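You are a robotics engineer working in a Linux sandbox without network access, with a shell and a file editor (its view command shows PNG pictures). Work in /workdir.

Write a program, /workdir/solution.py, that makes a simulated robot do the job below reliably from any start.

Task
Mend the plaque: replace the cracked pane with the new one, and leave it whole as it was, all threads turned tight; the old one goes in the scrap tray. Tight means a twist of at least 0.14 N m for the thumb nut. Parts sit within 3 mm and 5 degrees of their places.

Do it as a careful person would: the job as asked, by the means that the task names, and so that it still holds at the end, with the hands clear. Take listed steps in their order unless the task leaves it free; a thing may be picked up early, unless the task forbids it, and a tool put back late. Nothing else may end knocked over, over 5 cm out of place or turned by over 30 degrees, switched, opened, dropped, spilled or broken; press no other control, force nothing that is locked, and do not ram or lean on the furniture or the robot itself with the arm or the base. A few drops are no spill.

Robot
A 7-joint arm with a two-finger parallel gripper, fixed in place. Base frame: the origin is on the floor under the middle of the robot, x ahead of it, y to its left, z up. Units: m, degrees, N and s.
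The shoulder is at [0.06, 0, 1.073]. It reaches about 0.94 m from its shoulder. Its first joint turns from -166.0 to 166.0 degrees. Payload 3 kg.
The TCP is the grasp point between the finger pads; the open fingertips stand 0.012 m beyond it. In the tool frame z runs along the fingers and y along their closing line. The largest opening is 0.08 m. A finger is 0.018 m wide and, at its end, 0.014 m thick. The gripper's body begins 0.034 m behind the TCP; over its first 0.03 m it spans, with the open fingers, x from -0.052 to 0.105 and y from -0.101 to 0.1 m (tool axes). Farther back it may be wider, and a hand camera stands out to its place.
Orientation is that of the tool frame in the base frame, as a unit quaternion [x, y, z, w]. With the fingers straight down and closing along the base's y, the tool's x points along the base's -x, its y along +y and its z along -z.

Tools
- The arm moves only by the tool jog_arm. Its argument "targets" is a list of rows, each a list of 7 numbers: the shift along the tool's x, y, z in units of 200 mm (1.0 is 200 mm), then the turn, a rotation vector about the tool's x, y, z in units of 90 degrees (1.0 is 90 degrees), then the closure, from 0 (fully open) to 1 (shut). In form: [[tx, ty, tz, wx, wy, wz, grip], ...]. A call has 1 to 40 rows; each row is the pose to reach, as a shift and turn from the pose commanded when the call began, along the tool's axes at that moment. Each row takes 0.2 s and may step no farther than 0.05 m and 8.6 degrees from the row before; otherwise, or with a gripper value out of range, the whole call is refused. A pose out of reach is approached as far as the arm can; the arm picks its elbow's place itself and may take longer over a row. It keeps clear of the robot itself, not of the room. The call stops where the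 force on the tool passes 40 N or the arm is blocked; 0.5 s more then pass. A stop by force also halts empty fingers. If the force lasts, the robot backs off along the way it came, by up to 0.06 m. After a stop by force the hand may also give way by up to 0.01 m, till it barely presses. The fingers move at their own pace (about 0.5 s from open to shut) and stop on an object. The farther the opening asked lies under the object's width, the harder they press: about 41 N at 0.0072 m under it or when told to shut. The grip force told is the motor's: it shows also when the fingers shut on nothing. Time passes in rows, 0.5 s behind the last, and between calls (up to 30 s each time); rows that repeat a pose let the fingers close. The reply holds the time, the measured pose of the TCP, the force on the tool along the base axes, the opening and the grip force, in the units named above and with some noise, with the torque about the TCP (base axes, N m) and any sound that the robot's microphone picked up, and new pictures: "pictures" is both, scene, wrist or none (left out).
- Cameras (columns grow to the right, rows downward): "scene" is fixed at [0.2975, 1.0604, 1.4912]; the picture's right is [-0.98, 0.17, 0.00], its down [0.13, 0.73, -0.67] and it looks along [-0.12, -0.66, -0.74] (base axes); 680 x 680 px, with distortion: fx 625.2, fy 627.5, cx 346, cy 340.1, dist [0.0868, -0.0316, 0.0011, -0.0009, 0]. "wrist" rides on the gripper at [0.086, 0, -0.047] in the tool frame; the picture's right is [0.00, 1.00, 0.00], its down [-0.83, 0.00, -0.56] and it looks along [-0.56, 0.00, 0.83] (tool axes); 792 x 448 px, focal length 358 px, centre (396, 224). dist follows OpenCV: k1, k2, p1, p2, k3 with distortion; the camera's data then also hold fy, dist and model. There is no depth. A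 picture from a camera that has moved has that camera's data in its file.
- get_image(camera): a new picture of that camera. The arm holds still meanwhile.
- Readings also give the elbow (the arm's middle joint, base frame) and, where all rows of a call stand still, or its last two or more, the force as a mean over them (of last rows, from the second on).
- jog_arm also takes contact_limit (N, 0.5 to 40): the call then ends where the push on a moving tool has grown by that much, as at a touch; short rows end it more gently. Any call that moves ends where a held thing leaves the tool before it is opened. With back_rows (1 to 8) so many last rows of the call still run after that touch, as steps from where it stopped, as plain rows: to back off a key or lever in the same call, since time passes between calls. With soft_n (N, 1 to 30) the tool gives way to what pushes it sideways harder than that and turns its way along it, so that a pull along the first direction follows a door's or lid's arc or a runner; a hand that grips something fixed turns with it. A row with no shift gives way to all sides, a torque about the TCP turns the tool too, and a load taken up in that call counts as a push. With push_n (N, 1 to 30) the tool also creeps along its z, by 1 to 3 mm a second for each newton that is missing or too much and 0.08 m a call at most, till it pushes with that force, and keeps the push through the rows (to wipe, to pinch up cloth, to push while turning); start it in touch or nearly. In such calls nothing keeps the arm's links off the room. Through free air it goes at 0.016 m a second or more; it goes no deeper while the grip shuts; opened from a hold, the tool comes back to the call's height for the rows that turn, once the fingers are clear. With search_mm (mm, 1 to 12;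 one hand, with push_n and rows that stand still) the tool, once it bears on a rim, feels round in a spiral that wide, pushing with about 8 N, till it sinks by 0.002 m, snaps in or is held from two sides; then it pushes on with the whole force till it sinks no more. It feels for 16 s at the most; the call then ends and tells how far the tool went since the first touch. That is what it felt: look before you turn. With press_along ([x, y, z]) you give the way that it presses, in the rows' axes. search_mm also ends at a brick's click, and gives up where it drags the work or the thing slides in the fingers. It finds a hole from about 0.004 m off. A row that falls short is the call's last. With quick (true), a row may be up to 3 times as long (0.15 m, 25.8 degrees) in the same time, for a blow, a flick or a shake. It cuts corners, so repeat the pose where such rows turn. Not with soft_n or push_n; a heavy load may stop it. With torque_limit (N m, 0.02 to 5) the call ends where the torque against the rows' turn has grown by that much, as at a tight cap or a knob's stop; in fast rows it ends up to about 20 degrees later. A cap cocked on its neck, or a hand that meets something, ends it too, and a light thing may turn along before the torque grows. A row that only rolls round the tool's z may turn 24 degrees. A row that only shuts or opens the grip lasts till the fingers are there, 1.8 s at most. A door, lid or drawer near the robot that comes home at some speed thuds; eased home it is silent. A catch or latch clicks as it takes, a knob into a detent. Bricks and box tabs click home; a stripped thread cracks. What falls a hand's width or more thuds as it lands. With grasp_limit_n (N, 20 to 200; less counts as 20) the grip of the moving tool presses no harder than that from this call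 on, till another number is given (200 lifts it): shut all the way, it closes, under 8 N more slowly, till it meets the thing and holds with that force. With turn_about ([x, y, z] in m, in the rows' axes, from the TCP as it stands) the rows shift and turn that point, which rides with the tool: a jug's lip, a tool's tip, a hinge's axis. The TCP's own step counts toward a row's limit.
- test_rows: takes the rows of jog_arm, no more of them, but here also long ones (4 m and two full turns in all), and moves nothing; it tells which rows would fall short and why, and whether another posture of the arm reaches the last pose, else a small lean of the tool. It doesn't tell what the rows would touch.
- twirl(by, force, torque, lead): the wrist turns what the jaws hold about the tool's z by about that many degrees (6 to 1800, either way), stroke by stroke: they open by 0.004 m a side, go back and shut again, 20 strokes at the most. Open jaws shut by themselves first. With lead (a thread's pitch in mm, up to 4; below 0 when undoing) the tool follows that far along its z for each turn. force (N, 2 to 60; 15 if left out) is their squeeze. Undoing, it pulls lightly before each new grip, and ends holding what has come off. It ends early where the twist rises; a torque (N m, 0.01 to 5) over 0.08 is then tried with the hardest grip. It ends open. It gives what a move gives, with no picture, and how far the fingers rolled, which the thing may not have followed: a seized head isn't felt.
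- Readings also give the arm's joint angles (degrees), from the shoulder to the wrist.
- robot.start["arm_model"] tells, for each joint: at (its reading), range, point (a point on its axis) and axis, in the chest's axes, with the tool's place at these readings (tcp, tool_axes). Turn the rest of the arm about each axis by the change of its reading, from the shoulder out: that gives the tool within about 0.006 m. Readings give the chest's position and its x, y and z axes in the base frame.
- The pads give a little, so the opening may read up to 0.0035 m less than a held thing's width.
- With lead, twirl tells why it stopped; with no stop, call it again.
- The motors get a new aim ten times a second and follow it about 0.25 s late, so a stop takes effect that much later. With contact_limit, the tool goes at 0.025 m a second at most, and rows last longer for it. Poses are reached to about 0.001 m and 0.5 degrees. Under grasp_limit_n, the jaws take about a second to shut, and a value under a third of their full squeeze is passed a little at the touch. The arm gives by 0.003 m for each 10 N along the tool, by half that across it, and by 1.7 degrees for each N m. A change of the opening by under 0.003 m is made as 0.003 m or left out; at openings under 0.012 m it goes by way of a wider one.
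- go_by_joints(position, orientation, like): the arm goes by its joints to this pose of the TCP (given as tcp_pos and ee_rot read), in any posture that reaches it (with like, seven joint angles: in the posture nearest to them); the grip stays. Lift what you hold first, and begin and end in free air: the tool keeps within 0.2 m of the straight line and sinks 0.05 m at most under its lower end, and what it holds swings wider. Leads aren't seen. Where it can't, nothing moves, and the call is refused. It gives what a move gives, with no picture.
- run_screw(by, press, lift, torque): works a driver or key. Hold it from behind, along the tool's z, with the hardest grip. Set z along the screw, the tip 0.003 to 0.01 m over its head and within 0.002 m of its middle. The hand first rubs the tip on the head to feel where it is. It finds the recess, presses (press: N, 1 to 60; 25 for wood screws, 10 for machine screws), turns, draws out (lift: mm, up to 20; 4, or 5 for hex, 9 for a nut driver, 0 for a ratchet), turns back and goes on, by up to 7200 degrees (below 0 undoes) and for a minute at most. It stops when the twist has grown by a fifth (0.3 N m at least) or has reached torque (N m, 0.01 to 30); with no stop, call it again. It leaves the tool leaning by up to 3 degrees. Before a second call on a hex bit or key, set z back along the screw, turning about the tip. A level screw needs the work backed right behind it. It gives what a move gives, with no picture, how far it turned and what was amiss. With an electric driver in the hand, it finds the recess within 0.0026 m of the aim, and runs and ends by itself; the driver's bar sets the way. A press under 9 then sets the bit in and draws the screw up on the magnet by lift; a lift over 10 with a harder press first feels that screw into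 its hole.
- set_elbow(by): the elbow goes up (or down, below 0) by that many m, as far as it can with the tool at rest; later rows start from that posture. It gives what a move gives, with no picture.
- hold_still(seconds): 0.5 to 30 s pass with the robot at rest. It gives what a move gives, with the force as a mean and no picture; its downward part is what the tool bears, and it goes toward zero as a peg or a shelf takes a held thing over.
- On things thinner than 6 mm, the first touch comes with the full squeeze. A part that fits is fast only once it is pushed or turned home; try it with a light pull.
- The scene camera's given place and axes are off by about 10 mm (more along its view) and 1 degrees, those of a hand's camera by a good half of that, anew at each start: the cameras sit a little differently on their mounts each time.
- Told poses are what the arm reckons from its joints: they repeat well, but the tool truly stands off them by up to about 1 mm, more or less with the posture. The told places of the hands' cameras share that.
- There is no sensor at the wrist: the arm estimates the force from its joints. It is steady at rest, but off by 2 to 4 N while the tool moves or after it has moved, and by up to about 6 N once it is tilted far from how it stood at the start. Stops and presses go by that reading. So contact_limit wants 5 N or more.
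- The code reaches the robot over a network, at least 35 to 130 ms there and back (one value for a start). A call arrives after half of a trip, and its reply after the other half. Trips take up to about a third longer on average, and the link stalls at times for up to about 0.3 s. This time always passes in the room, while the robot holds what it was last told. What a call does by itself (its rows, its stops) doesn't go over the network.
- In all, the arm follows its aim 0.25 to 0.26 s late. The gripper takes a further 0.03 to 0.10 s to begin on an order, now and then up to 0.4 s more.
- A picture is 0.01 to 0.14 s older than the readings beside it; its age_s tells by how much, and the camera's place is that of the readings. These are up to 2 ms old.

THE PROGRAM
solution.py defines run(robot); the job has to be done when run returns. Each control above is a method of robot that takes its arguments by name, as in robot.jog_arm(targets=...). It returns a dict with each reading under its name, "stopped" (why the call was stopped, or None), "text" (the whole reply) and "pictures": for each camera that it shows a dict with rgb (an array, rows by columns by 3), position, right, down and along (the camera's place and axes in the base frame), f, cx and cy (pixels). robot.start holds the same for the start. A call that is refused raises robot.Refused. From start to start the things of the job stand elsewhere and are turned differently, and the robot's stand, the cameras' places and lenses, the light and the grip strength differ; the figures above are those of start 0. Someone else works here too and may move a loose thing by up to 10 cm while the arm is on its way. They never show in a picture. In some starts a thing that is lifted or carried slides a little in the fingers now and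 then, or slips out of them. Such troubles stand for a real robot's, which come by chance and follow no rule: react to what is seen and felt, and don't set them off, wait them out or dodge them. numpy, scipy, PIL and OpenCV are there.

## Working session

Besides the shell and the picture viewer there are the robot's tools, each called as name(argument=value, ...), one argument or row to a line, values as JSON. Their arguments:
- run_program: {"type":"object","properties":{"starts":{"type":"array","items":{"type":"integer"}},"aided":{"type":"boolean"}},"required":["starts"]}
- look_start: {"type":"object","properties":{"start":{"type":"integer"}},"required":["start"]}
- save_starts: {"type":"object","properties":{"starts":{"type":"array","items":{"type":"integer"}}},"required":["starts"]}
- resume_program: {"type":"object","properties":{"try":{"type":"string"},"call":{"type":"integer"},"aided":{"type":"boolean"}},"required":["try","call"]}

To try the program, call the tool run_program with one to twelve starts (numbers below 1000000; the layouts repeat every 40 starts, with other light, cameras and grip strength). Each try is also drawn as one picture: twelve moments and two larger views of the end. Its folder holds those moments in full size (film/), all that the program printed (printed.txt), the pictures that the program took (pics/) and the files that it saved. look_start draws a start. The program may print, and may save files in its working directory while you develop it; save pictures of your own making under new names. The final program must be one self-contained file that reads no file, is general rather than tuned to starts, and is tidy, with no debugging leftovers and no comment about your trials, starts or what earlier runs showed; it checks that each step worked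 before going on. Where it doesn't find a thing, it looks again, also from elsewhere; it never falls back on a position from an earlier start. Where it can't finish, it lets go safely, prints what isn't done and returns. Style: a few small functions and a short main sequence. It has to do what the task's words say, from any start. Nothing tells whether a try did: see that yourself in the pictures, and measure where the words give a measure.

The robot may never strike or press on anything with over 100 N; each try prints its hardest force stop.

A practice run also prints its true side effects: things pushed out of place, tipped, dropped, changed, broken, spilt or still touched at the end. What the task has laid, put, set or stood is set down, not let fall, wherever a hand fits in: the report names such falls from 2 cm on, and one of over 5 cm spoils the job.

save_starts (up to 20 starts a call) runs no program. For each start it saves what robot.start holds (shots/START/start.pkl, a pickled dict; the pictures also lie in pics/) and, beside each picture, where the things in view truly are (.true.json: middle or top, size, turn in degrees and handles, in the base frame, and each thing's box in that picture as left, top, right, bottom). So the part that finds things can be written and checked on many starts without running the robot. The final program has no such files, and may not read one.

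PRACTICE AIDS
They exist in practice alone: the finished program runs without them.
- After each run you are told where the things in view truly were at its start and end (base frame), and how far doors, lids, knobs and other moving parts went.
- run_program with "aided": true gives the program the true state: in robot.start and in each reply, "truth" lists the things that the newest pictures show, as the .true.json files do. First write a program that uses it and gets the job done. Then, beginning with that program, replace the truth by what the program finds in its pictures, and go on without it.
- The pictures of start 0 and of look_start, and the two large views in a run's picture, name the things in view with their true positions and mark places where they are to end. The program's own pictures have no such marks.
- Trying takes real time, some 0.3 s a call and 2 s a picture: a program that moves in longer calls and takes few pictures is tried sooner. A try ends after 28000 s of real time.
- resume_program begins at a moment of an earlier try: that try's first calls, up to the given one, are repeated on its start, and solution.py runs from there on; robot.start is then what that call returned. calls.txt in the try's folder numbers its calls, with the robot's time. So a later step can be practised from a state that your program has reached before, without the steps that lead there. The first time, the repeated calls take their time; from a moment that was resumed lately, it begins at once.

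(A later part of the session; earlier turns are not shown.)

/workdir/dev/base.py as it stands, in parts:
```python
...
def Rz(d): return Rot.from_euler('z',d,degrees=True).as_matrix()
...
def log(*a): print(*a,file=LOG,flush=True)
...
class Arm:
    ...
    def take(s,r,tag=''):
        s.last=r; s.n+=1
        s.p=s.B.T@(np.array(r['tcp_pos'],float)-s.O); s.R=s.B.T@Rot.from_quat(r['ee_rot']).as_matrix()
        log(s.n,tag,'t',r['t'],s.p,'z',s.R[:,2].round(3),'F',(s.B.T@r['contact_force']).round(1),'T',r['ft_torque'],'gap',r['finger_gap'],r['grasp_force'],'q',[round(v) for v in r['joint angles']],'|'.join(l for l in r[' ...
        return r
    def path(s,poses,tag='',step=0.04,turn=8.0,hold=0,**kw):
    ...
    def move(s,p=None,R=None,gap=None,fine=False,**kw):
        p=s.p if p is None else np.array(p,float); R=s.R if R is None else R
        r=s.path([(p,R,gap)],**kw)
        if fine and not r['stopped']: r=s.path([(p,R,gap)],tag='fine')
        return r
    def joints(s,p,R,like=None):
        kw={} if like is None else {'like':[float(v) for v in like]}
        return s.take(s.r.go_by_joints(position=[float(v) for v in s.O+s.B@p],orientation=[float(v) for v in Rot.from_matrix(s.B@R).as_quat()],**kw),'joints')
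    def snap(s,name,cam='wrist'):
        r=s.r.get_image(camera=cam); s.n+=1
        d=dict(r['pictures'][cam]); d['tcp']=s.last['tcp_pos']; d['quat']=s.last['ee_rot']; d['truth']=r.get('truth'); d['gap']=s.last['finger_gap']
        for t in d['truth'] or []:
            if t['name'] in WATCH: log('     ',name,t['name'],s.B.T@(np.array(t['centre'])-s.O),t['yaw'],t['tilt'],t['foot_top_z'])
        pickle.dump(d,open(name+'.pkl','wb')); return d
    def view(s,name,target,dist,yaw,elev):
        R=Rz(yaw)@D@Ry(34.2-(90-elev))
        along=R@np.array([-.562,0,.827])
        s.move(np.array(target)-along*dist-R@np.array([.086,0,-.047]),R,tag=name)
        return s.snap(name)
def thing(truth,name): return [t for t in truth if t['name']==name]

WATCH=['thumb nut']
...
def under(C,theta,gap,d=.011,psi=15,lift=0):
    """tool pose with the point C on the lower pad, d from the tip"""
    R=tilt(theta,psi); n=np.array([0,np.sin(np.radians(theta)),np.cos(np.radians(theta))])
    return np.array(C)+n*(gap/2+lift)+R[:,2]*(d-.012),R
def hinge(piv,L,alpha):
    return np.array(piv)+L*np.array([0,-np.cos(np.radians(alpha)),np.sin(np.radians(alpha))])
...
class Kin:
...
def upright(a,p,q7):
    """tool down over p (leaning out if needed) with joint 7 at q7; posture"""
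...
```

```bash
cd /workdir; R=$(ls -d runs/*start14 | tail -1); cat $R/log.txt | cut -c1-250 | grep -v refused | awk 'NR<42'; grep refused $R/log.txt | head -1; tail -4 $R/log.txt
```

```text
0 start t 0.0 [-0.0986 -0.3375  0.9798] z [ 0.001 -0.001 -1.   ] F [-0.1 -0.  -0.1] T [0.0, 0.0, 0.0] gap 0.0801 0.0 q [77, -6, 4, 140, 1, 46, 81] 
upright 0.8078853476202545 4.0 [58.0574 74.847   0.0036 42.5198 -0.0005 58.6307 80.    ] 5.5037266693646905e-05
1 joints t 3.5 [0.0002 0.0698 0.8324] z [-0.018  0.065 -0.998] F [-1.1  2.3 -0.8] T [-0.09, -0.09, 0.02] gap 0.0801 0.1 q [60, 67, -5, 48, 5, 61, 78] 
2  t 4.9 [-0.0002  0.0691  0.7905] z [-0.014  0.07  -0.997] F [-1.1  1.7 -0.2] T [0.06, -0.08, 0.08] gap 0.0363 0.0 q [60, 72, -5, 46, 5, 59, 78] 
3  t 5.9 [-0.0004  0.0695  0.7733] z [-0.014  0.07  -0.997] F [0.5 1.2 0.1] T [0.04, 0.02, 0.14] gap 0.0363 0.1 q [60, 74, -5, 43, 5, 58, 78] 
4 stroke-240.0 t 12.1 [-0.0006  0.0698  0.7737] z [-0.015  0.072 -0.997] F [1.3 1.6 0.9] T [0.04, 0.12, 0.07] gap 0.0285 0.0 q [60, 75, -4, 43, 5, 58, 79] 
5 stroke-240.0 t 18.0 [0.0006 0.0695 0.7737] z [-0.011  0.07  -0.998] F [ 1.5  1.1 -1.4] T [0.26, 0.14, 0.05] gap 0.0285 0.1 q [60, 74, -5, 43, 5, 58, 79] 
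6 stroke-240.0 t 24.2 [-0.0004  0.069   0.7742] z [-0.018  0.074 -0.997] F [0.3 0.  0.1] T [0.25, -0.03, 0.01] gap 0.0285 0.1 q [60, 74, -4, 44, 5, 58, 79] 
7 stroke-240.0 t 30.4 [-0.0004  0.069   0.7752] z [-0.013  0.073 -0.997] F [1.  0.8 0.5] T [0.29, 0.12, -0.18] gap 0.0285 0.2 q [60, 74, -4, 44, 5, 58, 79] 
8 stroke-240.0 t 36.2 [-0.      0.069   0.7757] z [-0.017  0.073 -0.997] F [ 0.7  1.7 -1.4] T [0.14, 0.03, -0.02] gap 0.0285 0.1 q [60, 74, -4, 44, 4, 58, 79] 
9 stroke-240.0 t 42.3 [-0.0002  0.0698  0.7779] z [-0.016  0.074 -0.997] F [-0.5  0.5  0.6] T [0.01, -0.05, -0.07] gap 0.0285 0.1 q [60, 74, -4, 44, 4, 58, 79] 
10 stroke-240.0 t 48.3 [-0.0004  0.0694  0.7778] z [-0.016  0.071 -0.997] F [1.4 1.6 1.7] T [0.17, 0.17, 0.21] gap 0.0285 0.1 q [60, 74, -4, 44, 4, 58, 79] 
11 stroke-240.0 t 54.5 [-0.0004  0.0686  0.7774] z [-0.015  0.069 -0.997] F [0.9 2.3 0.3] T [0.07, 0.15, 0.09] gap 0.0285 0.0 q [60, 74, -4, 44, 4, 58, 79] 
12 stroke-180.0 t 59.3 [-0.0017  0.0686  0.7794] z [-0.015  0.072 -0.997] F [-0.   3.5  2.2] T [-0.16, 0.24, -0.03] gap 0.0276 0.0 q [60, 73, -4, 44, 4, 58, 79] 
      x thumb nut [-0.0474 -0.0692  0.765 ] -45.0 0 [0.758, 0.773]
      x thumb nut [ 0.0481 -0.0699  0.765 ] -45.0 0 [0.758, 0.773]
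      x thumb nut [0.0007 0.0694 0.771 ] -100.0 0 [0.764, 0.779]
      x arched plaque [0.0007 0.0001 0.742 ] -45.0 0 [0.72, 0.764]
14 twirl t 69.3 [0.0011 0.0687 0.785 ] z [-0.013  0.07  -0.997] F [-0.4  1.8  0.4] T [-0.02, 0.12, 0.02] gap 0.0216 18.5 q [44, 76, 31, 44, -34, 62, -190] fingers rolled: -280.0|strokes: 2|stopped: it has come off its thread and is still held
15  t 73.8 [0.1144 0.0598 0.7427] z [ 0.002  0.001 -1.   ] F [ 0.6  2.1 -0.1] T [0.09, 0.18, 0.01] gap 0.0213 31.6 q [42, 73, 15, 51, -17, 58, -80] 
16  t 75.6 [0.115  0.0608 0.7349] z [ 0.002  0.001 -1.   ] F [1.7 2.  0.1] T [0.17, 0.33, 0.09] gap 0.0213 31.2 q [43, 75, 15, 49, -17, 58, -80] stopped in row 6: the force on the tool changed by as much as was asked; the commanded pose now lies on t
17  t 76.6 [0.1146 0.0599 0.735 ] z [ 0.002  0.001 -1.   ] F [1.5 2.1 0.2] T [0.24, 0.3, 0.06] gap 0.0363 0.0 q [43, 74, 14, 50, -17, 58, -79] mean force: [2.58, 0.31, -0.03]
18  t 77.8 [0.1152 0.0589 0.8503] z [ 0.002  0.001 -1.   ] F [ 3.   0.6 -0.4] T [0.41, 0.18, -0.11] gap 0.0363 0.1 q [41, 60, 16, 58, -16, 63, -79] 
upright 0.6608344758928463 0.0 [56.7454 44.3823  0.0038 99.5385  0.0001 36.0812 80.    ] 5.62786203143382e-07
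19 joints t 82.4 [ 0.0481 -0.0704  0.8324] z [-0.002  0.003 -1.   ] F [ 1.3  0.9 -0.9] T [0.22, 0.09, 0.02] gap 0.0363 0.0 q [60, 38, -4, 101, 4, 41, 78] 
20  t 83.3 [ 0.0479 -0.0703  0.7898] z [ 0.  0. -1.] F [1.1 1.7 1.8] T [0.16, 0.18, 0.02] gap 0.0363 0.0 q [60, 42, -3, 100, 4, 38, 78] 
21  t 84.3 [ 0.0477 -0.0706  0.7731] z [-0.001  0.002 -1.   ] F [1.6 1.8 1.7] T [0.14, 0.22, -0.07] gap 0.0363 0.1 q [60, 44, -3, 100, 4, 36, 78] 
22 stroke-240.0 t 90.4 [ 0.0487 -0.0704  0.7738] z [-0.001 -0.003 -1.   ] F [-0.4  1.5  2.4] T [-0.17, -0.02, 0.01] gap 0.0285 0.1 q [59, 44, -3, 100, 3, 36, 78] 
23 stroke-240.0 t 96.2 [ 0.0478 -0.0706  0.7741] z [-0.002 -0.004 -1.   ] F [ 0.6  0.3 -1.2] T [0.18, 0.03, 0.02] gap 0.0285 0.1 q [59, 44, -2, 99, 3, 37, 78] 
24 stroke-240.0 t 102.3 [ 0.0483 -0.0705  0.7749] z [ 0.003 -0.005 -1.   ] F [-0.8  1.3 -0.6] T [0.04, 0.0, 0.02] gap 0.0285 0.0 q [59, 44, -3, 99, 3, 37, 79] 
25 stroke-240.0 t 108.7 [ 0.048  -0.0701  0.7752] z [-0.002 -0.004 -1.   ] F [-1.1  2.  -0.3] T [-0.07, 0.12, 0.03] gap 0.0285 0.0 q [59, 44, -2, 99, 3, 37, 78] 
26 stroke-240.0 t 114.9 [ 0.0475 -0.0707  0.7764] z [-0.003 -0.002 -1.   ] F [ 0.6  2.9 -1.2] T [0.07, 0.15, 0.09] gap 0.0285 0.0 q [59, 44, -2, 100, 3, 36, 79] 
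27 stroke-240.0 t 120.8 [ 0.0481 -0.0711  0.7768] z [-0.003 -0.002 -1.   ] F [ 1.8  1.3 -0.2] T [0.2, 0.12, 0.16] gap 0.0285 0.1 q [59, 44, -2, 100, 3, 37, 78] 
28 stroke-240.0 t 126.6 [ 0.0482 -0.0706  0.7773] z [ 0.002 -0.006 -1.   ] F [0.1 0.6 0.3] T [0.08, 0.08, 0.19] gap 0.0285 0.1 q [59, 44, -2, 100, 2, 37, 79] 
29 stroke-240.0 t 132.5 [ 0.0486 -0.0706  0.7782] z [-0.003 -0.002 -1.   ] F [-1.1  0.6  0. ] T [0.17, -0.1, 0.21] gap 0.0285 0.1 q [57, 44, -1, 100, 1, 37, 80] 
30 stroke-180.0 t 137.7 [ 0.0476 -0.0706  0.7791] z [ 0.002 -0.006 -1.   ] F [ 0.1 -1.5  0. ] T [0.21, -0.23, 0.13] gap 0.0285 0.0 q [58, 44, -1, 100, 1, 37, 80] 
      x thumb nut [-0.0474 -0.0706  0.765 ] -45.0 0 [0.758, 0.773]
      x thumb nut [ 0.0488 -0.0706  0.771 ] -107.0 0 [0.764, 0.779]
      x thumb nut [0.1145 0.0617 0.727 ] 58.0 0 [0.72, 0.735]
      x arched plaque [-0.     -0.0006  0.742 ] -45.0 0 [0.72, 0.764]
32 twirl t 147.9 [ 0.048  -0.0711  0.7846] z [ 0.002 -0.004 -1.   ] F [-0.3  1.8 -0.2] T [0.07, 0.0, -0.09] gap 0.0216 17.9 q [15, 58, 49, 96, -54, 52, -190] fingers rolled: -300.0|strokes: 2|stopped: it has come off its thread and is still held
59  t 247.1 [-0.0002 -0.0779  0.81  ] z [ 0.252  0.914 -0.317] F [ 1.7  1.1 -0.8] T [0.11, -0.04, -0.09] gap 0.0363 0.3 q [64, 40, 5, 114, -133, 54, 63] 
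60  t 248.4 [-0.0001 -0.0781  0.8097] z [ 0.253  0.914 -0.318] F [ 1.6  0.6 -1. ] T [0.06, -0.04, -0.09] gap 0.0036 32.4 q [64, 40, 5, 114, -133, 54, 63] mean force: [1.87, -0.62, -1.02]
      d cracked pane [0.0007 0.0044 0.781 ] -44.0 20 [0.75, 0.813]
      d arched plaque [-0.      0.0008  0.742 ] -44.0 0 [0.72, 0.764]
```

```bash
cd /workdir; cat >> dev/base.py <<'E'
def held(P,L,alpha):
    """tool pose with the pane's underside point L from the near edge at P"""
    return (*under(hinge(P,L,alpha),alpha,.004,d=.012),0)
E
cat > dev/e3.py <<'E'
def run(robot):
    s5=robot.start['tcp_pos'][1]<.2
    B=Rz(-90 if s5 else -45)
    a=Arm(robot,B@([-.04,.66,0] if s5 else [-.14,.76,0]),B); a.K=Kin(robot.start); a.n=60
    WATCH[:]=['cracked pane','arched plaque']
    a.path([held([0,.0695,.7565+.002*k],.157,19-k*.7) for k in range(1,9)]); a.snap('a')
    a.move(a.p+[0,0,.01])
    T=np.array([.252,.009,0]) if s5 else np.array([.24,0,0]); W=Rz(5 if s5 else 0)
    def tr(p,R,g): return T+W@p,W@R,g
    tip=np.array([0,.097,.7245]);g=.05
    a.path([tr(*held(tip+[0,0,.04],.175,25)),tr(*held(tip+[0,0,.03],.175,40))]); 
    a.path([tr(*held(tip,.175,40))],step=.01); a.snap('b')
    a.move(gap=.036); a.snap('c')
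    a.path([tr(*under(hinge(tip,.175,34.5-k*1.2),40+k*3,.036,d=.012),.036) for k in range(11)]); a.snap('d')
    a.path([tr(*under(hinge(tip,.175,22-k),70,.036+.004*k,d=.012),.036+.004*k) for k in range(6)]); 
    a.path([tr(*under(hinge(tip,.175,al),70,.056,d=.012),.056) for al in np.linspace(17,7,9)]); a.snap('e'); a.snap('es','scene')
    a.move(a.p+W@[0,-.008,0],step=.002); a.snap('f')
    a.move(a.p+[0,0,.12]); WATCH.append('scrap tray'); a.snap('g')
    WATCH[:]=['new pane','arched plaque']
    piv=[-.2,.045,.75];L=.1325;g=.036
    p,R=under(hinge(piv,L,0),52,g,lift=-.003)
    a.joints(p+[0,-.02,.09],R,[a.last['joint angles'][0]+40,25,0,140,-105,35,40])
    a.move(p+[0,-.02,0],R,gap=g,step=.02)
    a.move(p,R,step=.01)
    a.path([(*under(hinge(piv,L,al),52,g),g) for al in np.arange(0,18.1,1.5)]); a.snap('h')
    a.path([(*under(hinge(piv,L,18),th,g),g) for th in np.linspace(52,25,8)])
    a.move(gap=0,hold=2); a.snap('i')
    a.move(a.p+[0,0,.04],step=.01)
    a.path([held([0,.0695,.78],.157,20)]); a.snap('j')
    a.path([held([0,.0695,.7625],.157,20)],step=.003); a.snap('k')
    a.move(gap=g); a.snap('l')
    piv=[0,.076,.754];L=.1635
    a.path([(*under(hinge(piv,L,15),th,g,d=.012),g) for th in np.linspace(20,52,9)]); a.snap('m')
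    a.path([(*under(hinge(piv,L,al),52,g,d=.012),g) for al in np.arange(15,-.1,-1)]); a.snap('n')
    a.move(a.p+[0,-.025,0],step=.005); a.snap('o')
    a.move(a.p+[0,0,.1])
E
cat dev/base.py dev/e3.py > solution.py; cat > lg.sh <<'E'
R=$(ls -d /workdir/runs/*start$1 | tail -1); sed 's/ T \[[^]]*\]//; s/mean force: \[[^]]*\]//; s/; the commanded pose now.*//' $R/log.txt | cut -c1-${2:-230}
E
```

```text
(no output)
```

resume_program(
  try="007_start5",
  call=60,
  aided=true,
)

```text
start 5: the program crashed; ended at 250 s after 4 calls; force stops 0; side effects: rg cracked is still touched; picture: runs/008_start5/film.png
truly, at the start (base frame, m): new pane middle [0.66, 0.24, 0.752], turned -90.0 degrees; thumb nut middle [0.59, 0.088, 0.765], turned -90.0 degrees; thumb nut middle [0.59, -0.008, 0.765], turned -90.0 degrees; thumb nut middle [0.729, 0.04, 0.765], turned -90.0 degrees; cracked pane middle [0.66, 0.04, 0.756], turned -90.0 degrees; scrap top [0.669, -0.212, 0.724], turned -85.0 degrees; scrap tray middle [0.669, -0.212, 0.733], turned -85.0 degrees; arched plaque middle [0.66, 0.04, 0.742], turned -90.0 degrees
truly, at the end (base frame, m): new pane middle [0.66, 0.24, 0.752], turned -90.0 degrees; thumb nut middle [0.66, -0.078, 0.727], turned 3.0 degrees; thumb nut middle [0.6, -0.077, 0.727], turned 20.0 degrees; thumb nut middle [0.721, -0.077, 0.727], turned 20.0 degrees; cracked pane middle [0.673, -0.069, 0.803], turned -89.0 degrees; scrap top [0.669, -0.212, 0.724], turned -85.0 degrees; arched plaque middle [0.661, 0.039, 0.742], turned -90.0 degrees; scrap tray middle [0.669, -0.212, 0.733], turned -85.0 degrees; large picture frame middle [0.955, -0.1, 0.727], turned 93.0 degrees; grey frame glass middle [0.955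, -0.1, 0.727], turned 93.0 degrees; spotted backing board middle [0.955, -0.1, 0.724], turned 93.0 degrees; wall bumper middle [0.66, -0.461, 0.735], turned -90.0 degrees; wall bumper middle [0.708, -0.461, 0.735], turned -90.0 degrees; brass hanger middle [0.612, -0.485, 0.735], turned -90.0 degrees
Traceback (most recent call last):
  File "solution.py", line 146, in run
    a.path([tr(*held(tip+[0,0,.04],.175,25)),tr(*held(tip+[0,0,.03],.175,40))]);
    ~~~~~~^^^^^^^^^^^^^^^^^^^^^^^^^^^^^^^^^^^^^^^^^^^^^^^^^^^^^^^^^^^^^^^^^^^^^
  File "solution.py", line 34, in path
    if 'out of reach' in r['text'] or (r['stopped'] and not ('contact_limit' in kw or 'torque_limit' in kw or 'push_n' in kw)): raise RuntimeError(r['text'][-300:])
                                                                                                                                ^^^^^^^^^^^^^^^^^^^^^^^^^^^^^^^^^^^^
RuntimeError: oached as far as the arm can: row 4 (row 4: joint 5, 7 at its end (1 is at the shoulder); short by 0.038 m and 2.0 degrees)
joints allow a turn about the tool's z of: [10.0, -360.0]
chest position: [0.0003, 0.0001, 1.0729]
chest axes: [[1.0, 0.0002, 0.0], [-0.0002, 1.0, 0.0001], [0.0, -0.0001, 1.0]]
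```

```bash
cd /workdir; ls runs; R=$(ls -d runs/* | tail -1); sed 's/ T \[[^]]*\]//; s/mean force: \[[^]]*\]//' $R/log.txt | cut -c1-230
```

```text
003_start0
004_start0
005_start0
006_start14
006_start5
007_start14
007_start5
008_start5
0 start t 245.4 [-0.0008 -0.0777  0.8091] z [ 0.252  0.915 -0.315] F [-1.7 -2.1 -1.2] gap 0.0035 44.2 q [7, 26, 4, 143, -151, 63, 78] 
61  t 247.5 [-0.0001 -0.0826  0.8106] z [ 0.268  0.936 -0.227] F [ 0.5 -2.6 -2.1] gap 0.0035 44.3 q [8, 28, 5, 145, -150, 72, 81] 
      a cracked pane [0.003 0.002 0.79 ] -91.0 14 [0.767, 0.813]
      a arched plaque [0.001 0.001 0.742] -90.0 0 [0.72, 0.764]
63  t 248.4 [-0.0001 -0.0826  0.821 ] z [ 0.268  0.936 -0.227] F [-0.  -2.9 -3.4] gap 0.0035 44.0 q [8, 26, 5, 146, -150, 71, 80] 
64  t 250.3 [ 0.1095 -0.0702  0.8287] z [ 0.24   0.924 -0.297] F [ 0.4 -4.8 -2.1] gap 0.0035 43.7 q [61, 46, -55, 142, -163, 51, 118] out of reach, approached as far as the arm can: row 4 (row 4: joint 5, 7 at its end (1 is at the
```

```bash
cd /workdir; python3 - <<'E'
s=open('dev/e3.py').read()
i=s.index("    a.path([tr(*held(tip+[0,0,.04]"); j=s.index("    a.move(a.p+W@[0,-.008,0]")
s=s[:i]+'''    a.path([held([0,.087,.777],.175,al) for al in np.linspace(14,68,10)])
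    a.path([tr(*held(tip+[0,0,.05],.175,68))])
    a.path([tr(*held(tip+[0,0,.01],.175,60))])
    a.path([tr(*held(tip,.175,60))],step=.005); a.snap('b')
    a.move(gap=g); a.snap('c')
    a.path([tr(*under(hinge(tip,.175,al),th,g,d=.012),g) for al,th in zip(np.linspace(52,30,10),np.linspace(60,66,10))]); a.snap('d')
    a.path([tr(*under(hinge(tip,.175,al),th,g,d=.012),g) for al,th in zip(np.linspace(30,7,10),np.linspace(66,68,10))]); a.snap('e'); a.snap('es','scene')
'''+s[j:]
open('dev/e3.py','w').write(s)
E
cat dev/base.py dev/e3.py > solution.py; cat > lg.sh <<'E'
R=$(ls -d /workdir/runs/*$1 | tail -1); sed 's/ T \[[^]]*\]//; s/mean force: \[[^]]*\]//; s/; the commanded pose now.*//' $R/log.txt | cut -c1-${2:-230}
E
```

```text
(no output)
```

resume_program(
  try="007_start5",
  call=60,
  aided=true,
)

```text
start 5: the program ran to its end; ended at 295 s after 41 calls; force stops 0; side effects: none; picture: runs/009_start5/film.png
truly, at the start (base frame, m): new pane middle [0.66, 0.24, 0.752], turned -90.0 degrees; thumb nut middle [0.59, 0.088, 0.765], turned -90.0 degrees; thumb nut middle [0.59, -0.008, 0.765], turned -90.0 degrees; thumb nut middle [0.729, 0.04, 0.765], turned -90.0 degrees; cracked pane middle [0.66, 0.04, 0.756], turned -90.0 degrees; scrap top [0.669, -0.212, 0.724], turned -85.0 degrees; scrap tray middle [0.669, -0.212, 0.733], turned -85.0 degrees; arched plaque middle [0.66, 0.04, 0.742], turned -90.0 degrees
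truly, at the end (base frame, m): new pane middle [0.672, 0.24, 0.752], turned -90.0 degrees; thumb nut middle [0.66, -0.078, 0.727], turned 3.0 degrees; thumb nut middle [0.6, -0.077, 0.727], turned 20.0 degrees; thumb nut middle [0.721, -0.077, 0.727], turned 20.0 degrees; cracked pane middle [0.685, -0.213, 0.726], turned -85.0 degrees; scrap top [0.669, -0.211, 0.724], turned -85.0 degrees; arched plaque middle [0.661, 0.039, 0.742], turned -90.0 degrees; scrap tray middle [0.669, -0.211, 0.733], turned -85.0 degrees; large picture frame middle [0.955, -0.1, 0.727], turned 93.0 degrees; grey frame glass middle [0.955, -0.1, 0.727], turned 93.0 degrees; spotted backing board middle [0.955, -0.1, 0.724], turned 93.0 degrees
```

```bash
cd /workdir; sh lg.sh | grep -v arched
```

```text
0 start t 245.4 [-0.0008 -0.0777  0.8091] z [ 0.252  0.915 -0.315] F [-1.7 -2.1 -1.2] gap 0.0035 44.2 q [7, 26, 4, 143, -151, 63, 78] 
61  t 247.5 [ 0.     -0.0826  0.8102] z [ 0.266  0.937 -0.225] F [ 0.4 -2.9 -2.2] gap 0.0035 44.3 q [8, 28, 5, 145, -150, 72, 81] 
      a cracked pane [0.002 0.002 0.79 ] -91.0 14 [0.767, 0.813]
63  t 248.4 [-0.0002 -0.0827  0.8216] z [ 0.266  0.937 -0.225] F [-0.1 -2.7 -3.3] gap 0.0035 44.0 q [8, 26, 5, 146, -150, 71, 80] 
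64  t 250.9 [0.0008 0.0235 0.941 ] z [ 0.261  0.367 -0.893] F [ 1.5 -2.4 -2.4] gap 0.0035 43.7 q [-1, 17, 6, 122, -44, 27, -45] 
65  t 253.7 [0.2502 0.0405 0.9376] z [ 0.229  0.385 -0.894] F [-1.5 -1.7 -0.4] gap 0.0035 44.0 q [-28, 23, 8, 117, -30, 16, -86] 
66  t 255.4 [0.2519 0.0183 0.8875] z [ 0.22   0.506 -0.834] F [-0.5 -2.  -1.8] gap 0.0035 44.2 q [-18, 28, -7, 123, -39, -5, -73] 
67  t 256.7 [0.2517 0.0186 0.8773] z [ 0.22   0.506 -0.834] F [-0.8 -2.2  1.3] gap 0.0035 44.9 q [-16, 29, -9, 122, -40, -6, -72] 
      b cracked pane [0.25  0.061 0.802] -85.0 60 [0.726, 0.879]
69  t 258.0 [0.2517 0.0187 0.8774] z [ 0.22   0.506 -0.834] F [-0.6 -2.6  1.9] gap 0.0494 0.5 q [-16, 29, -9, 122, -40, -6, -72] 
      c cracked pane [0.251 0.054 0.794] -85.0 52 [0.724, 0.864]
71  t 260.6 [ 0.2552 -0.0245  0.8217] z [ 0.227  0.415 -0.881] F [-0.1 -2.3 -0.1] gap 0.0497 0.1 q [-12, 32, -15, 126, -41, -8, -72] 
      d cracked pane [0.252 0.036 0.764] -85.0 26 [0.724, 0.804]
73  t 263.2 [ 0.2571 -0.0455  0.755 ] z [ 0.225  0.384 -0.896] F [-1.2 -1.  -0.6] gap 0.0494 0.1 q [-6, 42, -22, 125, -39, -15, -70] 
      e cracked pane [0.253 0.027 0.726] -85.0 0 [0.724, 0.728]
      es cracked pane [0.253 0.027 0.726] -85.0 0 [0.724, 0.728]
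76  t 264.9 [ 0.2576 -0.0537  0.7559] z [ 0.225  0.383 -0.896] F [0.7 0.7 0. ] gap 0.0494 0.1 q [-5, 42, -23, 126, -39, -16, -70] 
      f cracked pane [0.253 0.025 0.726] -85.0 0 [0.724, 0.728]
78  t 266.3 [ 0.258  -0.0546  0.876 ] z [ 0.227  0.382 -0.896] F [ 0.1 -1.3 -1. ] gap 0.0494 0.1 q [-23, 21, -4, 133, -42, 0, -77] 
      g cracked pane [0.253 0.025 0.726] -85.0 0 [0.724, 0.728]
      g scrap tray [0.251 0.009 0.733] -85.0 0 [0.72, 0.746]
80 joints t 269.6 [-0.1999 -0.0965  0.8503] z [ 0.259  0.595 -0.761] F [ 0.3 -0.  -3.1] gap 0.0494 0.0 q [23, 21, 6, 130, -88, 33, 23] 
81  t 271.1 [-0.2004 -0.0968  0.7593] z [ 0.26   0.595 -0.76 ] F [-0.8 -1.7  0.4] gap 0.0354 0.1 q [24, 34, 5, 124, -100, 34, 36] 
82  t 272.3 [-0.2001 -0.076   0.7598] z [ 0.26   0.593 -0.762] F [ 1.2 -3.   0.8] gap 0.0354 0.0 q [23, 36, 5, 120, -99, 33, 33] 
83  t 275.4 [-0.2009 -0.0671  0.8027] z [ 0.259  0.593 -0.762] F [ 0.3 -2.1 -1.5] gap 0.0354 0.0 q [22, 31, 5, 122, -93, 32, 26] 
      h new pane [-0.2    0.012  0.752] -90.0 0 [0.75, 0.754]
85  t 277.7 [-0.2007 -0.0742  0.8073] z [ 0.258  0.876 -0.408] F [-0.5  0.2 -0.9] gap 0.0354 0.1 q [31, 32, 4, 128, -120, 56, 63] 
86  t 279.0 [-0.2008 -0.0743  0.8074] z [ 0.257  0.875 -0.41 ] F [-0.5  0.2 -0.8] gap 0.0 34.3 q [31, 32, 4, 128, -120, 56, 63] 
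      i new pane [-0.2    0.012  0.752] -90.0 0 [0.75, 0.754]
88  t 280.6 [-0.2    -0.0742  0.8475] z [ 0.259  0.875 -0.409] F [ 0.4 -1.4 -3.1] gap 0.0 34.6 q [31, 26, 4, 130, -117, 54, 59] 
89  t 282.6 [ 0.0001 -0.0773  0.835 ] z [ 0.256  0.908 -0.332] F [-1.2 -3.2  0.2] gap 0.0 33.9 q [19, 22, -7, 144, -149, 57, 79] 
      j new pane [-0.2    0.012  0.752] -90.0 0 [0.75, 0.754]
91  t 284.4 [ 0.     -0.077   0.8176] z [ 0.256  0.908 -0.332] F [-0.9 -2.1  1.9] gap 0.0 33.3 q [19, 25, -6, 143, -149, 58, 80] 
      k new pane [-0.2    0.012  0.752] -90.0 0 [0.75, 0.754]
93  t 285.4 [ 0.     -0.0771  0.8177] z [ 0.256  0.908 -0.332] F [-0.9 -2.1  1.9] gap 0.0359 0.1 q [19, 25, -6, 143, -149, 58, 80] 
      l new pane [-0.2    0.012  0.752] -90.0 0 [0.75, 0.754]
95  t 287.8 [-0.0006 -0.0673  0.8073] z [ 0.258  0.592 -0.764] F [ 0.1 -1.4  0.3] gap 0.0359 0.0 q [19, 26, -15, 129, -126, 16, 45] 
      m new pane [-0.2    0.012  0.752] -90.0 0 [0.75, 0.754]
97  t 291.7 [-0.0002 -0.0731  0.7646] z [ 0.259  0.594 -0.762] F [-0.7 -1.   0.4] gap 0.0359 0.1 q [16, 31, -11, 127, -132, 20, 53] 
      n new pane [-0.2    0.012  0.752] -90.0 0 [0.75, 0.754]
99  t 293.3 [-0.0004 -0.098   0.7646] z [ 0.26   0.595 -0.761] F [-0.  -0.4 -2. ] gap 0.0359 0.0 q [16, 29, -10, 132, -134, 22, 56] 
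      o new pane [-0.2    0.012  0.752] -90.0 0 [0.75, 0.754]
101  t 294.7 [-0.0004 -0.0987  0.8646] z [ 0.258  0.594 -0.762] F [-2.  -2.  -0.7] gap 0.0359 0.2 q [19, 13, -16, 139, -118, 16, 34] 
```

```bash
cd /workdir; python3 - <<'E'
s=open('dev/e3.py').read()
i=s.index("    a.move(gap=g); a.snap('c')"); j=s.index("    piv=[-.2,.045")
s=s[:i]+'''    a.move(gap=g)
    tip=np.array([0,.1035,.7245])
    a.path([tr(*under(hinge(tip,.175,al),th,g,d=.017),g) for al,th in zip(np.linspace(52,30,10),np.linspace(60,66,10))]); a.snap('d')
    g=.06
    a.path([tr(*under(hinge(tip,.175,al),66,g,d=.017),g) for al in np.linspace(30,8,10)]); a.snap('e')
    a.move(a.p+W@[0,-.01,0],step=.002); a.snap('f')
    a.move(a.p+[0,0,.12])
    WATCH[:]=['new pane']
    p=np.array([-.2,.01,.77])
    R,q=upright(a,p,40)
    R=D
    a.joints(p+[0,0,.05],R,q)
    a.move(p,R,gap=.03,step=.02)
    a.move(p-[0,0,.01],contact_limit=6,step=.002)
    a.move(hold=3)
    a.move(a.p+[0,-.01,0],step=.002,hold=3); a.snap('g')
    a.move(a.p+[0,0,-.004],step=.002,hold=3)
    a.move(a.p+[0,-.01,0],step=.002,hold=3); a.snap('h')
    a.move(a.p+[0,.01,0],step=.002,hold=3); a.snap('i')
    a.move(a.p+[0,0,.05])
'''
open('dev/e4.py','w').write(s)
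E
cat dev/base.py dev/e4.py > solution.py
```

```text
(no output)
```

resume_program(
  try="007_start5",
  call=60,
  aided=true,
)

```text
start 5: the program ran to its end; ended at 283 s after 28 calls; force stops 0; side effects: none; picture: runs/010_start5/film.png
truly, at the start (base frame, m): new pane middle [0.66, 0.24, 0.752], turned -90.0 degrees; thumb nut middle [0.59, 0.088, 0.765], turned -90.0 degrees; thumb nut middle [0.59, -0.008, 0.765], turned -90.0 degrees; thumb nut middle [0.729, 0.04, 0.765], turned -90.0 degrees; cracked pane middle [0.66, 0.04, 0.756], turned -90.0 degrees; scrap top [0.669, -0.212, 0.724], turned -85.0 degrees; scrap tray middle [0.669, -0.212, 0.733], turned -85.0 degrees; arched plaque middle [0.66, 0.04, 0.742], turned -90.0 degrees
truly, at the end (base frame, m): new pane middle [0.659, 0.241, 0.752], turned -90.0 degrees; thumb nut middle [0.66, -0.078, 0.727], turned 3.0 degrees; thumb nut middle [0.6, -0.077, 0.727], turned 20.0 degrees; thumb nut middle [0.721, -0.077, 0.727], turned 20.0 degrees; cracked pane middle [0.691, -0.213, 0.726], turned -85.0 degrees; scrap top [0.674, -0.211, 0.724], turned -85.0 degrees; arched plaque middle [0.661, 0.039, 0.742], turned -90.0 degrees; silver pickup picture middle [0.965, 0.224, 0.72], its own corners [[0.846, 0.332, 0.72], [0.829, 0.138, 0.72], [1.084, 0.116, 0.72], [1.101, 0.31, 0.72]], 100% lying open; purple brochure page middle [0.985, 0.212, 0.72], its own corners [[0.836, 0.118, 0.72], [1.125, 0.106, 0.72], [1.134, 0.306, 0.72], [0.845, 0.318, 0.721]], 100% lying open; black pickup picture middle [0.996, 0.207, 0.721], its own corners [[0.848, 0.102, 0.72], [1.144, 0.102, 0.72], [1.144, 0.312, 0.72], [0.847, 0.312, 0.721]], 100% lying open
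```

```bash
cd /workdir; sh lg.sh | grep -v arched | tail -n +10
```

```text
69  t 257.8 [0.2517 0.0187 0.8775] z [ 0.22   0.506 -0.834] F [-0.6 -2.5  1.9] gap 0.0494 0.5 q [-16, 29, -9, 122, -40, -6, -72] 
70  t 260.3 [ 0.2554 -0.0157  0.8172] z [ 0.227  0.417 -0.88 ] F [-0.2 -1.3  0.5] gap 0.0497 0.1 q [-12, 34, -14, 124, -41, -7, -72] 
      d cracked pane [0.253 0.037 0.768] -85.0 29 [0.724, 0.812]
72  t 263.0 [ 0.2574 -0.0325  0.7568] z [ 0.227  0.417 -0.88 ] F [-1.5 -1.   0.6] gap 0.0597 0.4 q [-5, 44, -22, 123, -38, -17, -70] 
      e cracked pane [0.253 0.032 0.731] -85.0 3 [0.724, 0.737]
74  t 264.8 [ 0.2583 -0.0419  0.7574] z [ 0.227  0.415 -0.881] F [ 0.2  1.4 -0.1] gap 0.0594 0.1 q [-4, 43, -24, 125, -38, -18, -70] 
      f cracked pane [0.253 0.031 0.726] -85.0 0 [0.724, 0.728]
76  t 266.0 [ 0.2581 -0.0428  0.877 ] z [ 0.228  0.413 -0.881] F [-0.3 -1.2 -0.5] gap 0.0597 0.1 q [-20, 22, -7, 131, -43, -2, -74] 
upright 0.65519928266139 0.0 [ 21.4792  43.9014  -0.0029 100.9271  -0.0065  35.1744  40.    ] 6.018583060666281e-07
77 joints t 269.2 [-0.2003  0.0103  0.8197] z [-0.002 -0.    -1.   ] F [ 0.7 -0.4 -0.7] gap 0.0597 0.1 q [13, 38, 9, 102, -9, 40, 27] 
78  t 270.4 [-0.1992  0.0099  0.7705] z [ 0.  0. -1.] F [ 0.9 -1.2  1.2] gap 0.0297 0.0 q [14, 44, 8, 101, -9, 36, 27] 
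79  t 272.0 [-0.1991  0.0095  0.7661] z [-0.002 -0.    -1.   ] F [ 0.1 -0.4  1.8] gap 0.0297 0.1 q [14, 45, 8, 101, -9, 35, 27] stopped in row 5: the force on the tool changed by as much as was asked
80  t 273.4 [-0.1991  0.0095  0.7661] z [-0.002 -0.    -1.   ] F [ 0.1 -0.4  1.8] gap 0.0297 0.1 q [14, 45, 8, 101, -9, 35, 27] 
81  t 275.6 [-0.1992  0.0002  0.7661] z [-0.002 -0.    -1.   ] F [-0.8  0.9  0.6] gap 0.0297 0.1 q [14, 44, 8, 103, -10, 34, 28] 
      g new pane [-0.2    0.     0.752] -90.0 0 [0.75, 0.754]
83  t 277.4 [-0.1996  0.      0.766 ] z [-0.002 -0.    -1.   ] F [ 1.2 -2.8  9. ] gap 0.0297 0.1 q [14, 44, 8, 103, -10, 34, 28] 
84  t 279.5 [-0.1997 -0.0087  0.7659] z [-0.002  0.004 -1.   ] F [0.5 3.4 5.4] gap 0.0297 0.1 q [14, 42, 8, 105, -10, 33, 28] 
      h new pane [-0.2   -0.009  0.752] -90.0 0 [0.75, 0.754]
86  t 281.8 [-0.2006 -0.0008  0.7659] z [-0.002 -0.    -1.   ] F [ 0.8 -5.8  7.1] gap 0.0297 0.1 q [14, 44, 8, 103, -10, 34, 28] 
      i new pane [-0.201 -0.001  0.752] -90.0 0 [0.75, 0.754]
88  t 282.8 [-0.1994 -0.0006  0.8113] z [-0.002 -0.    -1.   ] F [-0.7 -1.3 -0.7] gap 0.0297 0.1 q [14, 38, 8, 105, -8, 38, 27] 
```

```bash
cd /workdir; python3 - <<'E'
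s=open('dev/e4.py').read()
s=s.replace("tip=np.array([0,.1035,.7245])","tip=np.array([0,.100,.7245])").replace("d=.017),g) for al,th","d=.012),g) for al,th").replace("hinge(tip,.175,al),66,g,d=.017","hinge(tip+[0,.004*(30-al)/22,0],.175,al),66,g,d=.012").replace("np.linspace(30,8,10)","np.linspace(30,6.5,10)")
i=s.index("    a.move(hold=3)")
s=s[:i]+'''    a.move(a.p+[0,0,-.004],step=.002)
    a.move(a.p+[0,-.028,0],step=.004); a.move(a.p+[0,0,.05]); t=thing(a.snap('h')['truth'],'new pane')[0]
    c=a.B.T@(np.array(t['centre'])-a.O)
    piv=[c[0],.045,.75];L=.1325-c[1];g=.026
    p,R=under(hinge(piv,L,0),34,g,lift=-.003)
    a.joints(p+[0,-.02,.09],R,[q[0]+10,25,0,140,-105,35,40])
    a.move(p+[0,-.02,0],R,gap=g,step=.02)
    a.move(p,R,step=.005,contact_limit=8)
    a.path([(*under(hinge(piv,L,al),th,g),g) for al,th in zip(np.linspace(0,13,10),np.linspace(34,17,10))],contact_limit=8); a.snap('h')
    a.move(gap=0,hold=2); a.snap('i')
    a.move(a.p+[0,0,.035],step=.01)
    WATCH.append('arched plaque')
    a.path([held([0,.0695,.78],.157,19)]); a.snap('j')
    a.path([held([0,.0695,.7625],.157,18)],step=.003); a.snap('k')
    g=.032
    a.move(gap=g); a.snap('l')
    piv=[0,.076,.754];L=.1635
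    a.path([(*under(hinge(piv,L,15.5),th,g,d=.012),g) for th in np.linspace(18,36,5)],contact_limit=8); a.snap('m')
    a.path([(*under(hinge(piv,L,al),th,g,d=.012),g) for al,th in zip(np.linspace(15,0,12),np.linspace(36,47,12))],contact_limit=8); a.snap('n')
    a.move(a.p+[0,-.025,0],step=.005); a.snap('o')
    a.move(a.p+[0,0,.1])
    R,q=upright(a,np.array([0,-.05,.87]),20)
    a.joints(np.array([0,-.05,.87]),R,q)
    a.view('p',[0,0,.76],.2,0,70)
'''
open('dev/e4.py','w').write(s)
E
cat dev/base.py dev/e4.py > solution.py
```

```text
(no output)
```

resume_program(
  try="007_start5",
  call=60,
  aided=true,
)

```text
start 5: the program ran to its end; ended at 305 s after 47 calls; force stops 0; side effects: none; picture: runs/011_start5/film.png
truly, at the start (base frame, m): new pane middle [0.66, 0.24, 0.752], turned -90.0 degrees; thumb nut middle [0.59, 0.088, 0.765], turned -90.0 degrees; thumb nut middle [0.59, -0.008, 0.765], turned -90.0 degrees; thumb nut middle [0.729, 0.04, 0.765], turned -90.0 degrees; cracked pane middle [0.66, 0.04, 0.756], turned -90.0 degrees; scrap top [0.669, -0.212, 0.724], turned -85.0 degrees; scrap tray middle [0.669, -0.212, 0.733], turned -85.0 degrees; arched plaque middle [0.66, 0.04, 0.742], turned -90.0 degrees
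truly, at the end (base frame, m): new pane middle [0.681, 0.04, 0.765], turned -93.0 degrees; thumb nut middle [0.66, -0.078, 0.727], turned 3.0 degrees; thumb nut middle [0.6, -0.077, 0.727], turned 20.0 degrees; thumb nut middle [0.721, -0.077, 0.727], turned 20.0 degrees; cracked pane middle [0.688, -0.214, 0.726], turned -85.0 degrees; scrap top [0.672, -0.211, 0.724], turned -85.0 degrees; arched plaque middle [0.661, 0.039, 0.742], turned -90.0 degrees; scrap tray middle [0.672, -0.211, 0.733], turned -85.0 degrees; large picture frame middle [0.955, -0.1, 0.727], turned 93.0 degrees; grey frame glass middle [0.955, -0.1, 0.727], turned 93.0 degrees; spotted backing board middle [0.955, -0.1, 0.724], turned 93.0 degrees; silver pickup picture middle [0.965, 0.224, 0.72], its own corners [[0.846, 0.332, 0.72], [0.829, 0.138, 0.72], [1.084, 0.116, 0.72], [1.101, 0.31, 0.72]], 100% lying open; purple brochure page middle [0.985, 0.212, 0.72], its own corners [[0.836, 0.118, 0.72], [1.125, 0.106, 0.72], [1.134, 0.306, 0.72], [0.845, 0.318, 0.721]], 100% lying open; black pickup picture middle [0.996, 0.207, 0.721], its own corners [[0.848, 0.102, 0.72], [1.144, 0.102, 0.72], [1.144, 0.312, 0.72], [0.847, 0.312, 0.721]], 100% lying open
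```

```bash
cd /workdir; sh lg.sh "" 170 | tail -n +10 | grep -v "[d-f] arched"
```

```text
      b cracked pane [0.25  0.061 0.802] -85.0 60 [0.726, 0.879]
      b arched plaque [0.001 0.001 0.742] -90.0 0 [0.72, 0.764]
69  t 258.0 [0.2517 0.0187 0.8774] z [ 0.22   0.506 -0.834] F [-0.6 -2.6  1.9] gap 0.0494 0.5 q [-16, 29, -9, 122, -40, -6, -72] 
70  t 260.5 [ 0.2554 -0.0211  0.8225] z [ 0.225  0.414 -0.882] F [-0.4 -2.4  0.4] gap 0.0497 0.0 q [-12, 33, -14, 125, -41, -7, -72] 
      d cracked pane [0.253 0.037 0.766] -85.0 28 [0.724, 0.809]
72  t 263.1 [ 0.2562 -0.0348  0.7572] z [ 0.225  0.415 -0.882] F [-1.  -0.7 -0.1] gap 0.0597 0.0 q [-5, 44, -22, 124, -38, -17, -70] 
      e cracked pane [0.254 0.031 0.726] -85.0 0 [0.724, 0.728]
74  t 265.0 [ 0.2565 -0.0443  0.7576] z [ 0.224  0.413 -0.883] F [0.1 1.8 2.7] gap 0.0594 0.0 q [-4, 43, -24, 125, -38, -18, -70] 
      f cracked pane [0.254 0.028 0.726] -85.0 0 [0.724, 0.728]
76  t 266.2 [ 0.2567 -0.0448  0.877 ] z [ 0.227  0.415 -0.881] F [ 0.3 -0.7 -1.4] gap 0.0597 0.1 q [-20, 22, -7, 132, -43, -2, -74] 
upright 0.65519928266139 0.0 [ 21.4792  43.9014  -0.0029 100.9271  -0.0065  35.1744  40.    ] 6.018583060666281e-07
77 joints t 269.4 [-0.1996  0.0101  0.8204] z [-0.002 -0.002 -1.   ] F [-0.2  0.3 -2.6] gap 0.0597 0.1 q [13, 38, 9, 102, -9, 40, 27] 
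78  t 270.6 [-0.1998  0.0105  0.7699] z [-0.002  0.    -1.   ] F [ 0.1 -0.4  1.1] gap 0.0297 0.0 q [14, 44, 8, 101, -10, 36, 27] 
79  t 272.1 [-0.1999  0.0101  0.7661] z [-0.002 -0.002 -1.   ] F [ 0.1 -0.7  1.1] gap 0.0297 0.1 q [14, 45, 8, 100, -10, 35, 27] stopped in row 5: the force on the tool c
80  t 273.3 [-0.2     0.0101  0.766 ] z [-0.002  0.    -1.   ] F [ 1.5 -4.4  9.6] gap 0.0297 0.5 q [14, 45, 8, 100, -10, 35, 28] 
81  t 275.2 [-0.2008 -0.0161  0.7658] z [-0.002  0.004 -1.   ] F [-1.8  3.1  7.4] gap 0.0297 0.0 q [14, 42, 8, 107, -10, 32, 29] 
82  t 276.2 [-0.2002 -0.0187  0.8122] z [-0.002  0.    -1.   ] F [-0.8 -1.4 -0.4] gap 0.0297 0.1 q [14, 36, 9, 109, -9, 36, 28] 
      h new pane [-0.201 -0.027  0.752] -90.0 0 [0.75, 0.754]
84 joints t 279.4 [-0.2011 -0.1298  0.8488] z [ 0.258  0.801 -0.54 ] F [ 0.2 -1.3 -1.9] gap 0.0297 0.1 q [32, 19, 4, 137, -109, 47, 52] 
85  t 280.9 [-0.2014 -0.1299  0.7587] z [ 0.257  0.804 -0.537] F [-0.5 -1.7 -1.3] gap 0.0257 0.1 q [33, 34, 4, 131, -116, 52, 63] 
86  t 282.5 [-0.2017 -0.1091  0.7592] z [ 0.258  0.803 -0.537] F [-1.  -4.5 -0.3] gap 0.0257 0.1 q [32, 35, 4, 128, -116, 50, 61] 
87  t 285.1 [-0.2018 -0.1072  0.7984] z [ 0.258  0.923 -0.286] F [-0.8 -2.4 -2.3] gap 0.0257 0.1 q [37, 34, 3, 132, -121, 67, 72] 
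      h new pane [-0.2   -0.02   0.766] -90.0 14 [0.744, 0.789]
89  t 286.5 [-0.2018 -0.1072  0.7981] z [ 0.256  0.924 -0.284] F [-0.8 -1.7 -0.9] gap 0.0032 43.7 q [37, 34, 3, 132, -121, 67, 72] 
      i new pane [-0.2   -0.018  0.77 ] -90.0 18 [0.742, 0.799]
91  t 287.9 [-0.2015 -0.1074  0.8334] z [ 0.263  0.921 -0.287] F [-0.7 -1.7 -2.9] gap 0.0032 43.4 q [36, 28, 3, 135, -119, 65, 69] 
92  t 289.7 [ 0.0002 -0.0791  0.8326] z [ 0.261  0.914 -0.31 ] F [-0.3 -2.5 -1.4] gap 0.0032 44.6 q [22, 22, -9, 144, -148, 59, 81] 
      j new pane [0.002 0.009 0.802] -90.0 20 [0.771, 0.833]
      j arched plaque [0.001 0.001 0.742] -90.0 0 [0.72, 0.764]
94  t 291.7 [ 0.0001 -0.0797  0.8121] z [ 0.263  0.918 -0.296] F [-0.8 -1.9  0.7] gap 0.0032 43.9 q [24, 27, -10, 143, -148, 61, 84] 
      k new pane [0.002 0.009 0.785] -90.0 17 [0.758, 0.813]
      k arched plaque [0.001 0.001 0.742] -90.0 0 [0.72, 0.764]
96  t 292.7 [ 0.0001 -0.0797  0.8119] z [ 0.263  0.918 -0.298] F [-0.9 -1.4 -0.2] gap 0.0324 0.8 q [24, 27, -10, 143, -148, 61, 84] 
      l new pane [0.002 0.008 0.78 ] -90.0 12 [0.76, 0.799]
      l arched plaque [0.001 0.001 0.742] -90.0 0 [0.72, 0.764]
98  t 294.4 [ 0.0005 -0.0725  0.8105] z [ 0.262  0.783 -0.564] F [-0.6 -2.4 -1.4] gap 0.0324 0.1 q [21, 24, -12, 136, -144, 36, 70] 
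      m new pane [0.    0.021 0.765] -93.0 7 [0.752, 0.778]
      m arched plaque [0.001 0.001 0.742] -90.0 0 [0.72, 0.764]
100  t 297.4 [-0.0002 -0.0759  0.7644] z [ 0.263  0.657 -0.707] F [-1.3 -2.9  1. ] gap 0.0324 0.0 q [19, 31, -12, 129, -139, 25, 63] 
      n new pane [0.    0.021 0.765] -93.0 7 [0.752, 0.778]
      n arched plaque [0.001 0.001 0.742] -90.0 0 [0.72, 0.764]
102  t 299.0 [-0.0003 -0.101   0.7643] z [ 0.263  0.659 -0.705] F [-1.2 -0.3 -0.1] gap 0.0324 0.0 q [19, 29, -11, 134, -140, 28, 65] 
      o new pane [0.    0.021 0.765] -93.0 7 [0.752, 0.778]
      o arched plaque [0.001 0.001 0.742] -90.0 0 [0.72, 0.764]
104  t 300.2 [-0.0002 -0.1014  0.8639] z [ 0.26   0.659 -0.706] F [ 0.3 -1.1 -2.4] gap 0.0324 0.1 q [24, 13, -19, 140, -128, 20, 47] 
upright 0.5511461693598169 0.0 [  4.1557  18.3425  -0.008  127.1833  -0.0056  34.4767  20.    ] 3.4453420125282362e-06
105 joints t 304.0 [-0.0002 -0.0504  0.8699] z [-0.002  0.002 -1.   ] F [ 0.2 -0.3  0.2] gap 0.0324 0.0 q [3, 18, 1, 127, 0, 34, 20] 
106 p t 305.1 [0.0006 0.0038 0.8809] z [-0.002 -0.248 -0.969] F [-2.7 -2.1  1.3] gap 0.0324 0.1 q [0, 31, 4, 102, -1, 62, 4] 
      p new pane [0.    0.021 0.765] -93.0 7 [0.752, 0.778]
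      p arched plaque [0.001 0.001 0.742] -90.0 0 [0.72, 0.764]
```

```bash
cd /workdir; cat > dev/e5.py <<'E'
def run(robot):
    B=Rz(-90)
    a=Arm(robot,B@[-.04,.66,0],B); a.K=Kin(robot.start); a.n=86
    def tr(tag):
        t=thing(a.last['truth'],'new pane')[0]; c=a.B.T@(np.array(t['centre'])-a.O)
        al=np.arcsin((t['foot_top_z'][1]-t['foot_top_z'][0]-.004)/.175)
        log('##',tag,a.last['t'],c,np.degrees(al).round(1),'along',round((.045-c[1]+.002*np.sin(al))/np.cos(al),4))
    piv=[-.201,.045,.75];L=.1595;g=.026
    for al,th in zip(np.linspace(0,14,8),np.linspace(34,17,8)):
        a.path([(*under(hinge(piv,L,al),th,g),g)]); tr((al,th))
        a.take(robot.hold_still(seconds=2)); tr('wait')
    for al in (16,18,20,22,24,26):
        a.path([(*under(hinge(piv,L,al),al+2,g),g)]); tr((al,th))
        a.take(robot.hold_still(seconds=2)); tr('wait')
E
cat dev/base.py dev/e5.py > solution.py; sed -n '1,2p;24,28p' runs/011_start5/calls.txt
```

```text
1 2.8 s go_by_joints
2 4.3 s jog_arm
24 100.8 s jog_arm
25 106.8 s jog_arm
26 112.7 s jog_arm
27 119.1 s jog_arm
28 124.9 s jog_arm
```

resume_program(
  try="011_start5",
  call=86,
  aided=true,
)

```text
start 5: the program ran to its end; ended at 329 s after 28 calls; force stops 0; side effects: none; picture: runs/012_start5/film.png
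truly, at the start (base frame, m): new pane middle [0.66, 0.24, 0.752], turned -90.0 degrees; thumb nut middle [0.59, 0.088, 0.765], turned -90.0 degrees; thumb nut middle [0.59, -0.008, 0.765], turned -90.0 degrees; thumb nut middle [0.729, 0.04, 0.765], turned -90.0 degrees; cracked pane middle [0.66, 0.04, 0.756], turned -90.0 degrees; scrap top [0.669, -0.212, 0.724], turned -85.0 degrees; scrap tray middle [0.669, -0.212, 0.733], turned -85.0 degrees; arched plaque middle [0.66, 0.04, 0.742], turned -90.0 degrees
truly, at the end (base frame, m): new pane middle [0.656, 0.24, 0.752], turned -89.0 degrees; thumb nut middle [0.66, -0.078, 0.727], turned 3.0 degrees; thumb nut middle [0.6, -0.077, 0.727], turned 20.0 degrees; thumb nut middle [0.721, -0.077, 0.727], turned 20.0 degrees; cracked pane middle [0.688, -0.214, 0.726], turned -85.0 degrees; scrap top [0.672, -0.211, 0.724], turned -85.0 degrees; arched plaque middle [0.661, 0.039, 0.742], turned -90.0 degrees; silver pickup picture middle [0.965, 0.224, 0.72], its own corners [[0.846, 0.332, 0.72], [0.829, 0.138, 0.72], [1.084, 0.116, 0.72], [1.101, 0.31, 0.72]], 100% lying open; purple brochure page middle [0.985, 0.212, 0.72], its own corners [[0.836, 0.118, 0.72], [1.125, 0.106, 0.72], [1.134, 0.306, 0.72], [0.845, 0.318, 0.721]], 100% lying open; black pickup picture middle [0.996, 0.207, 0.721], its own corners [[0.848, 0.102, 0.72], [1.144, 0.102, 0.72], [1.144, 0.312, 0.72], [0.847, 0.312, 0.721]], 100% lying open
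```

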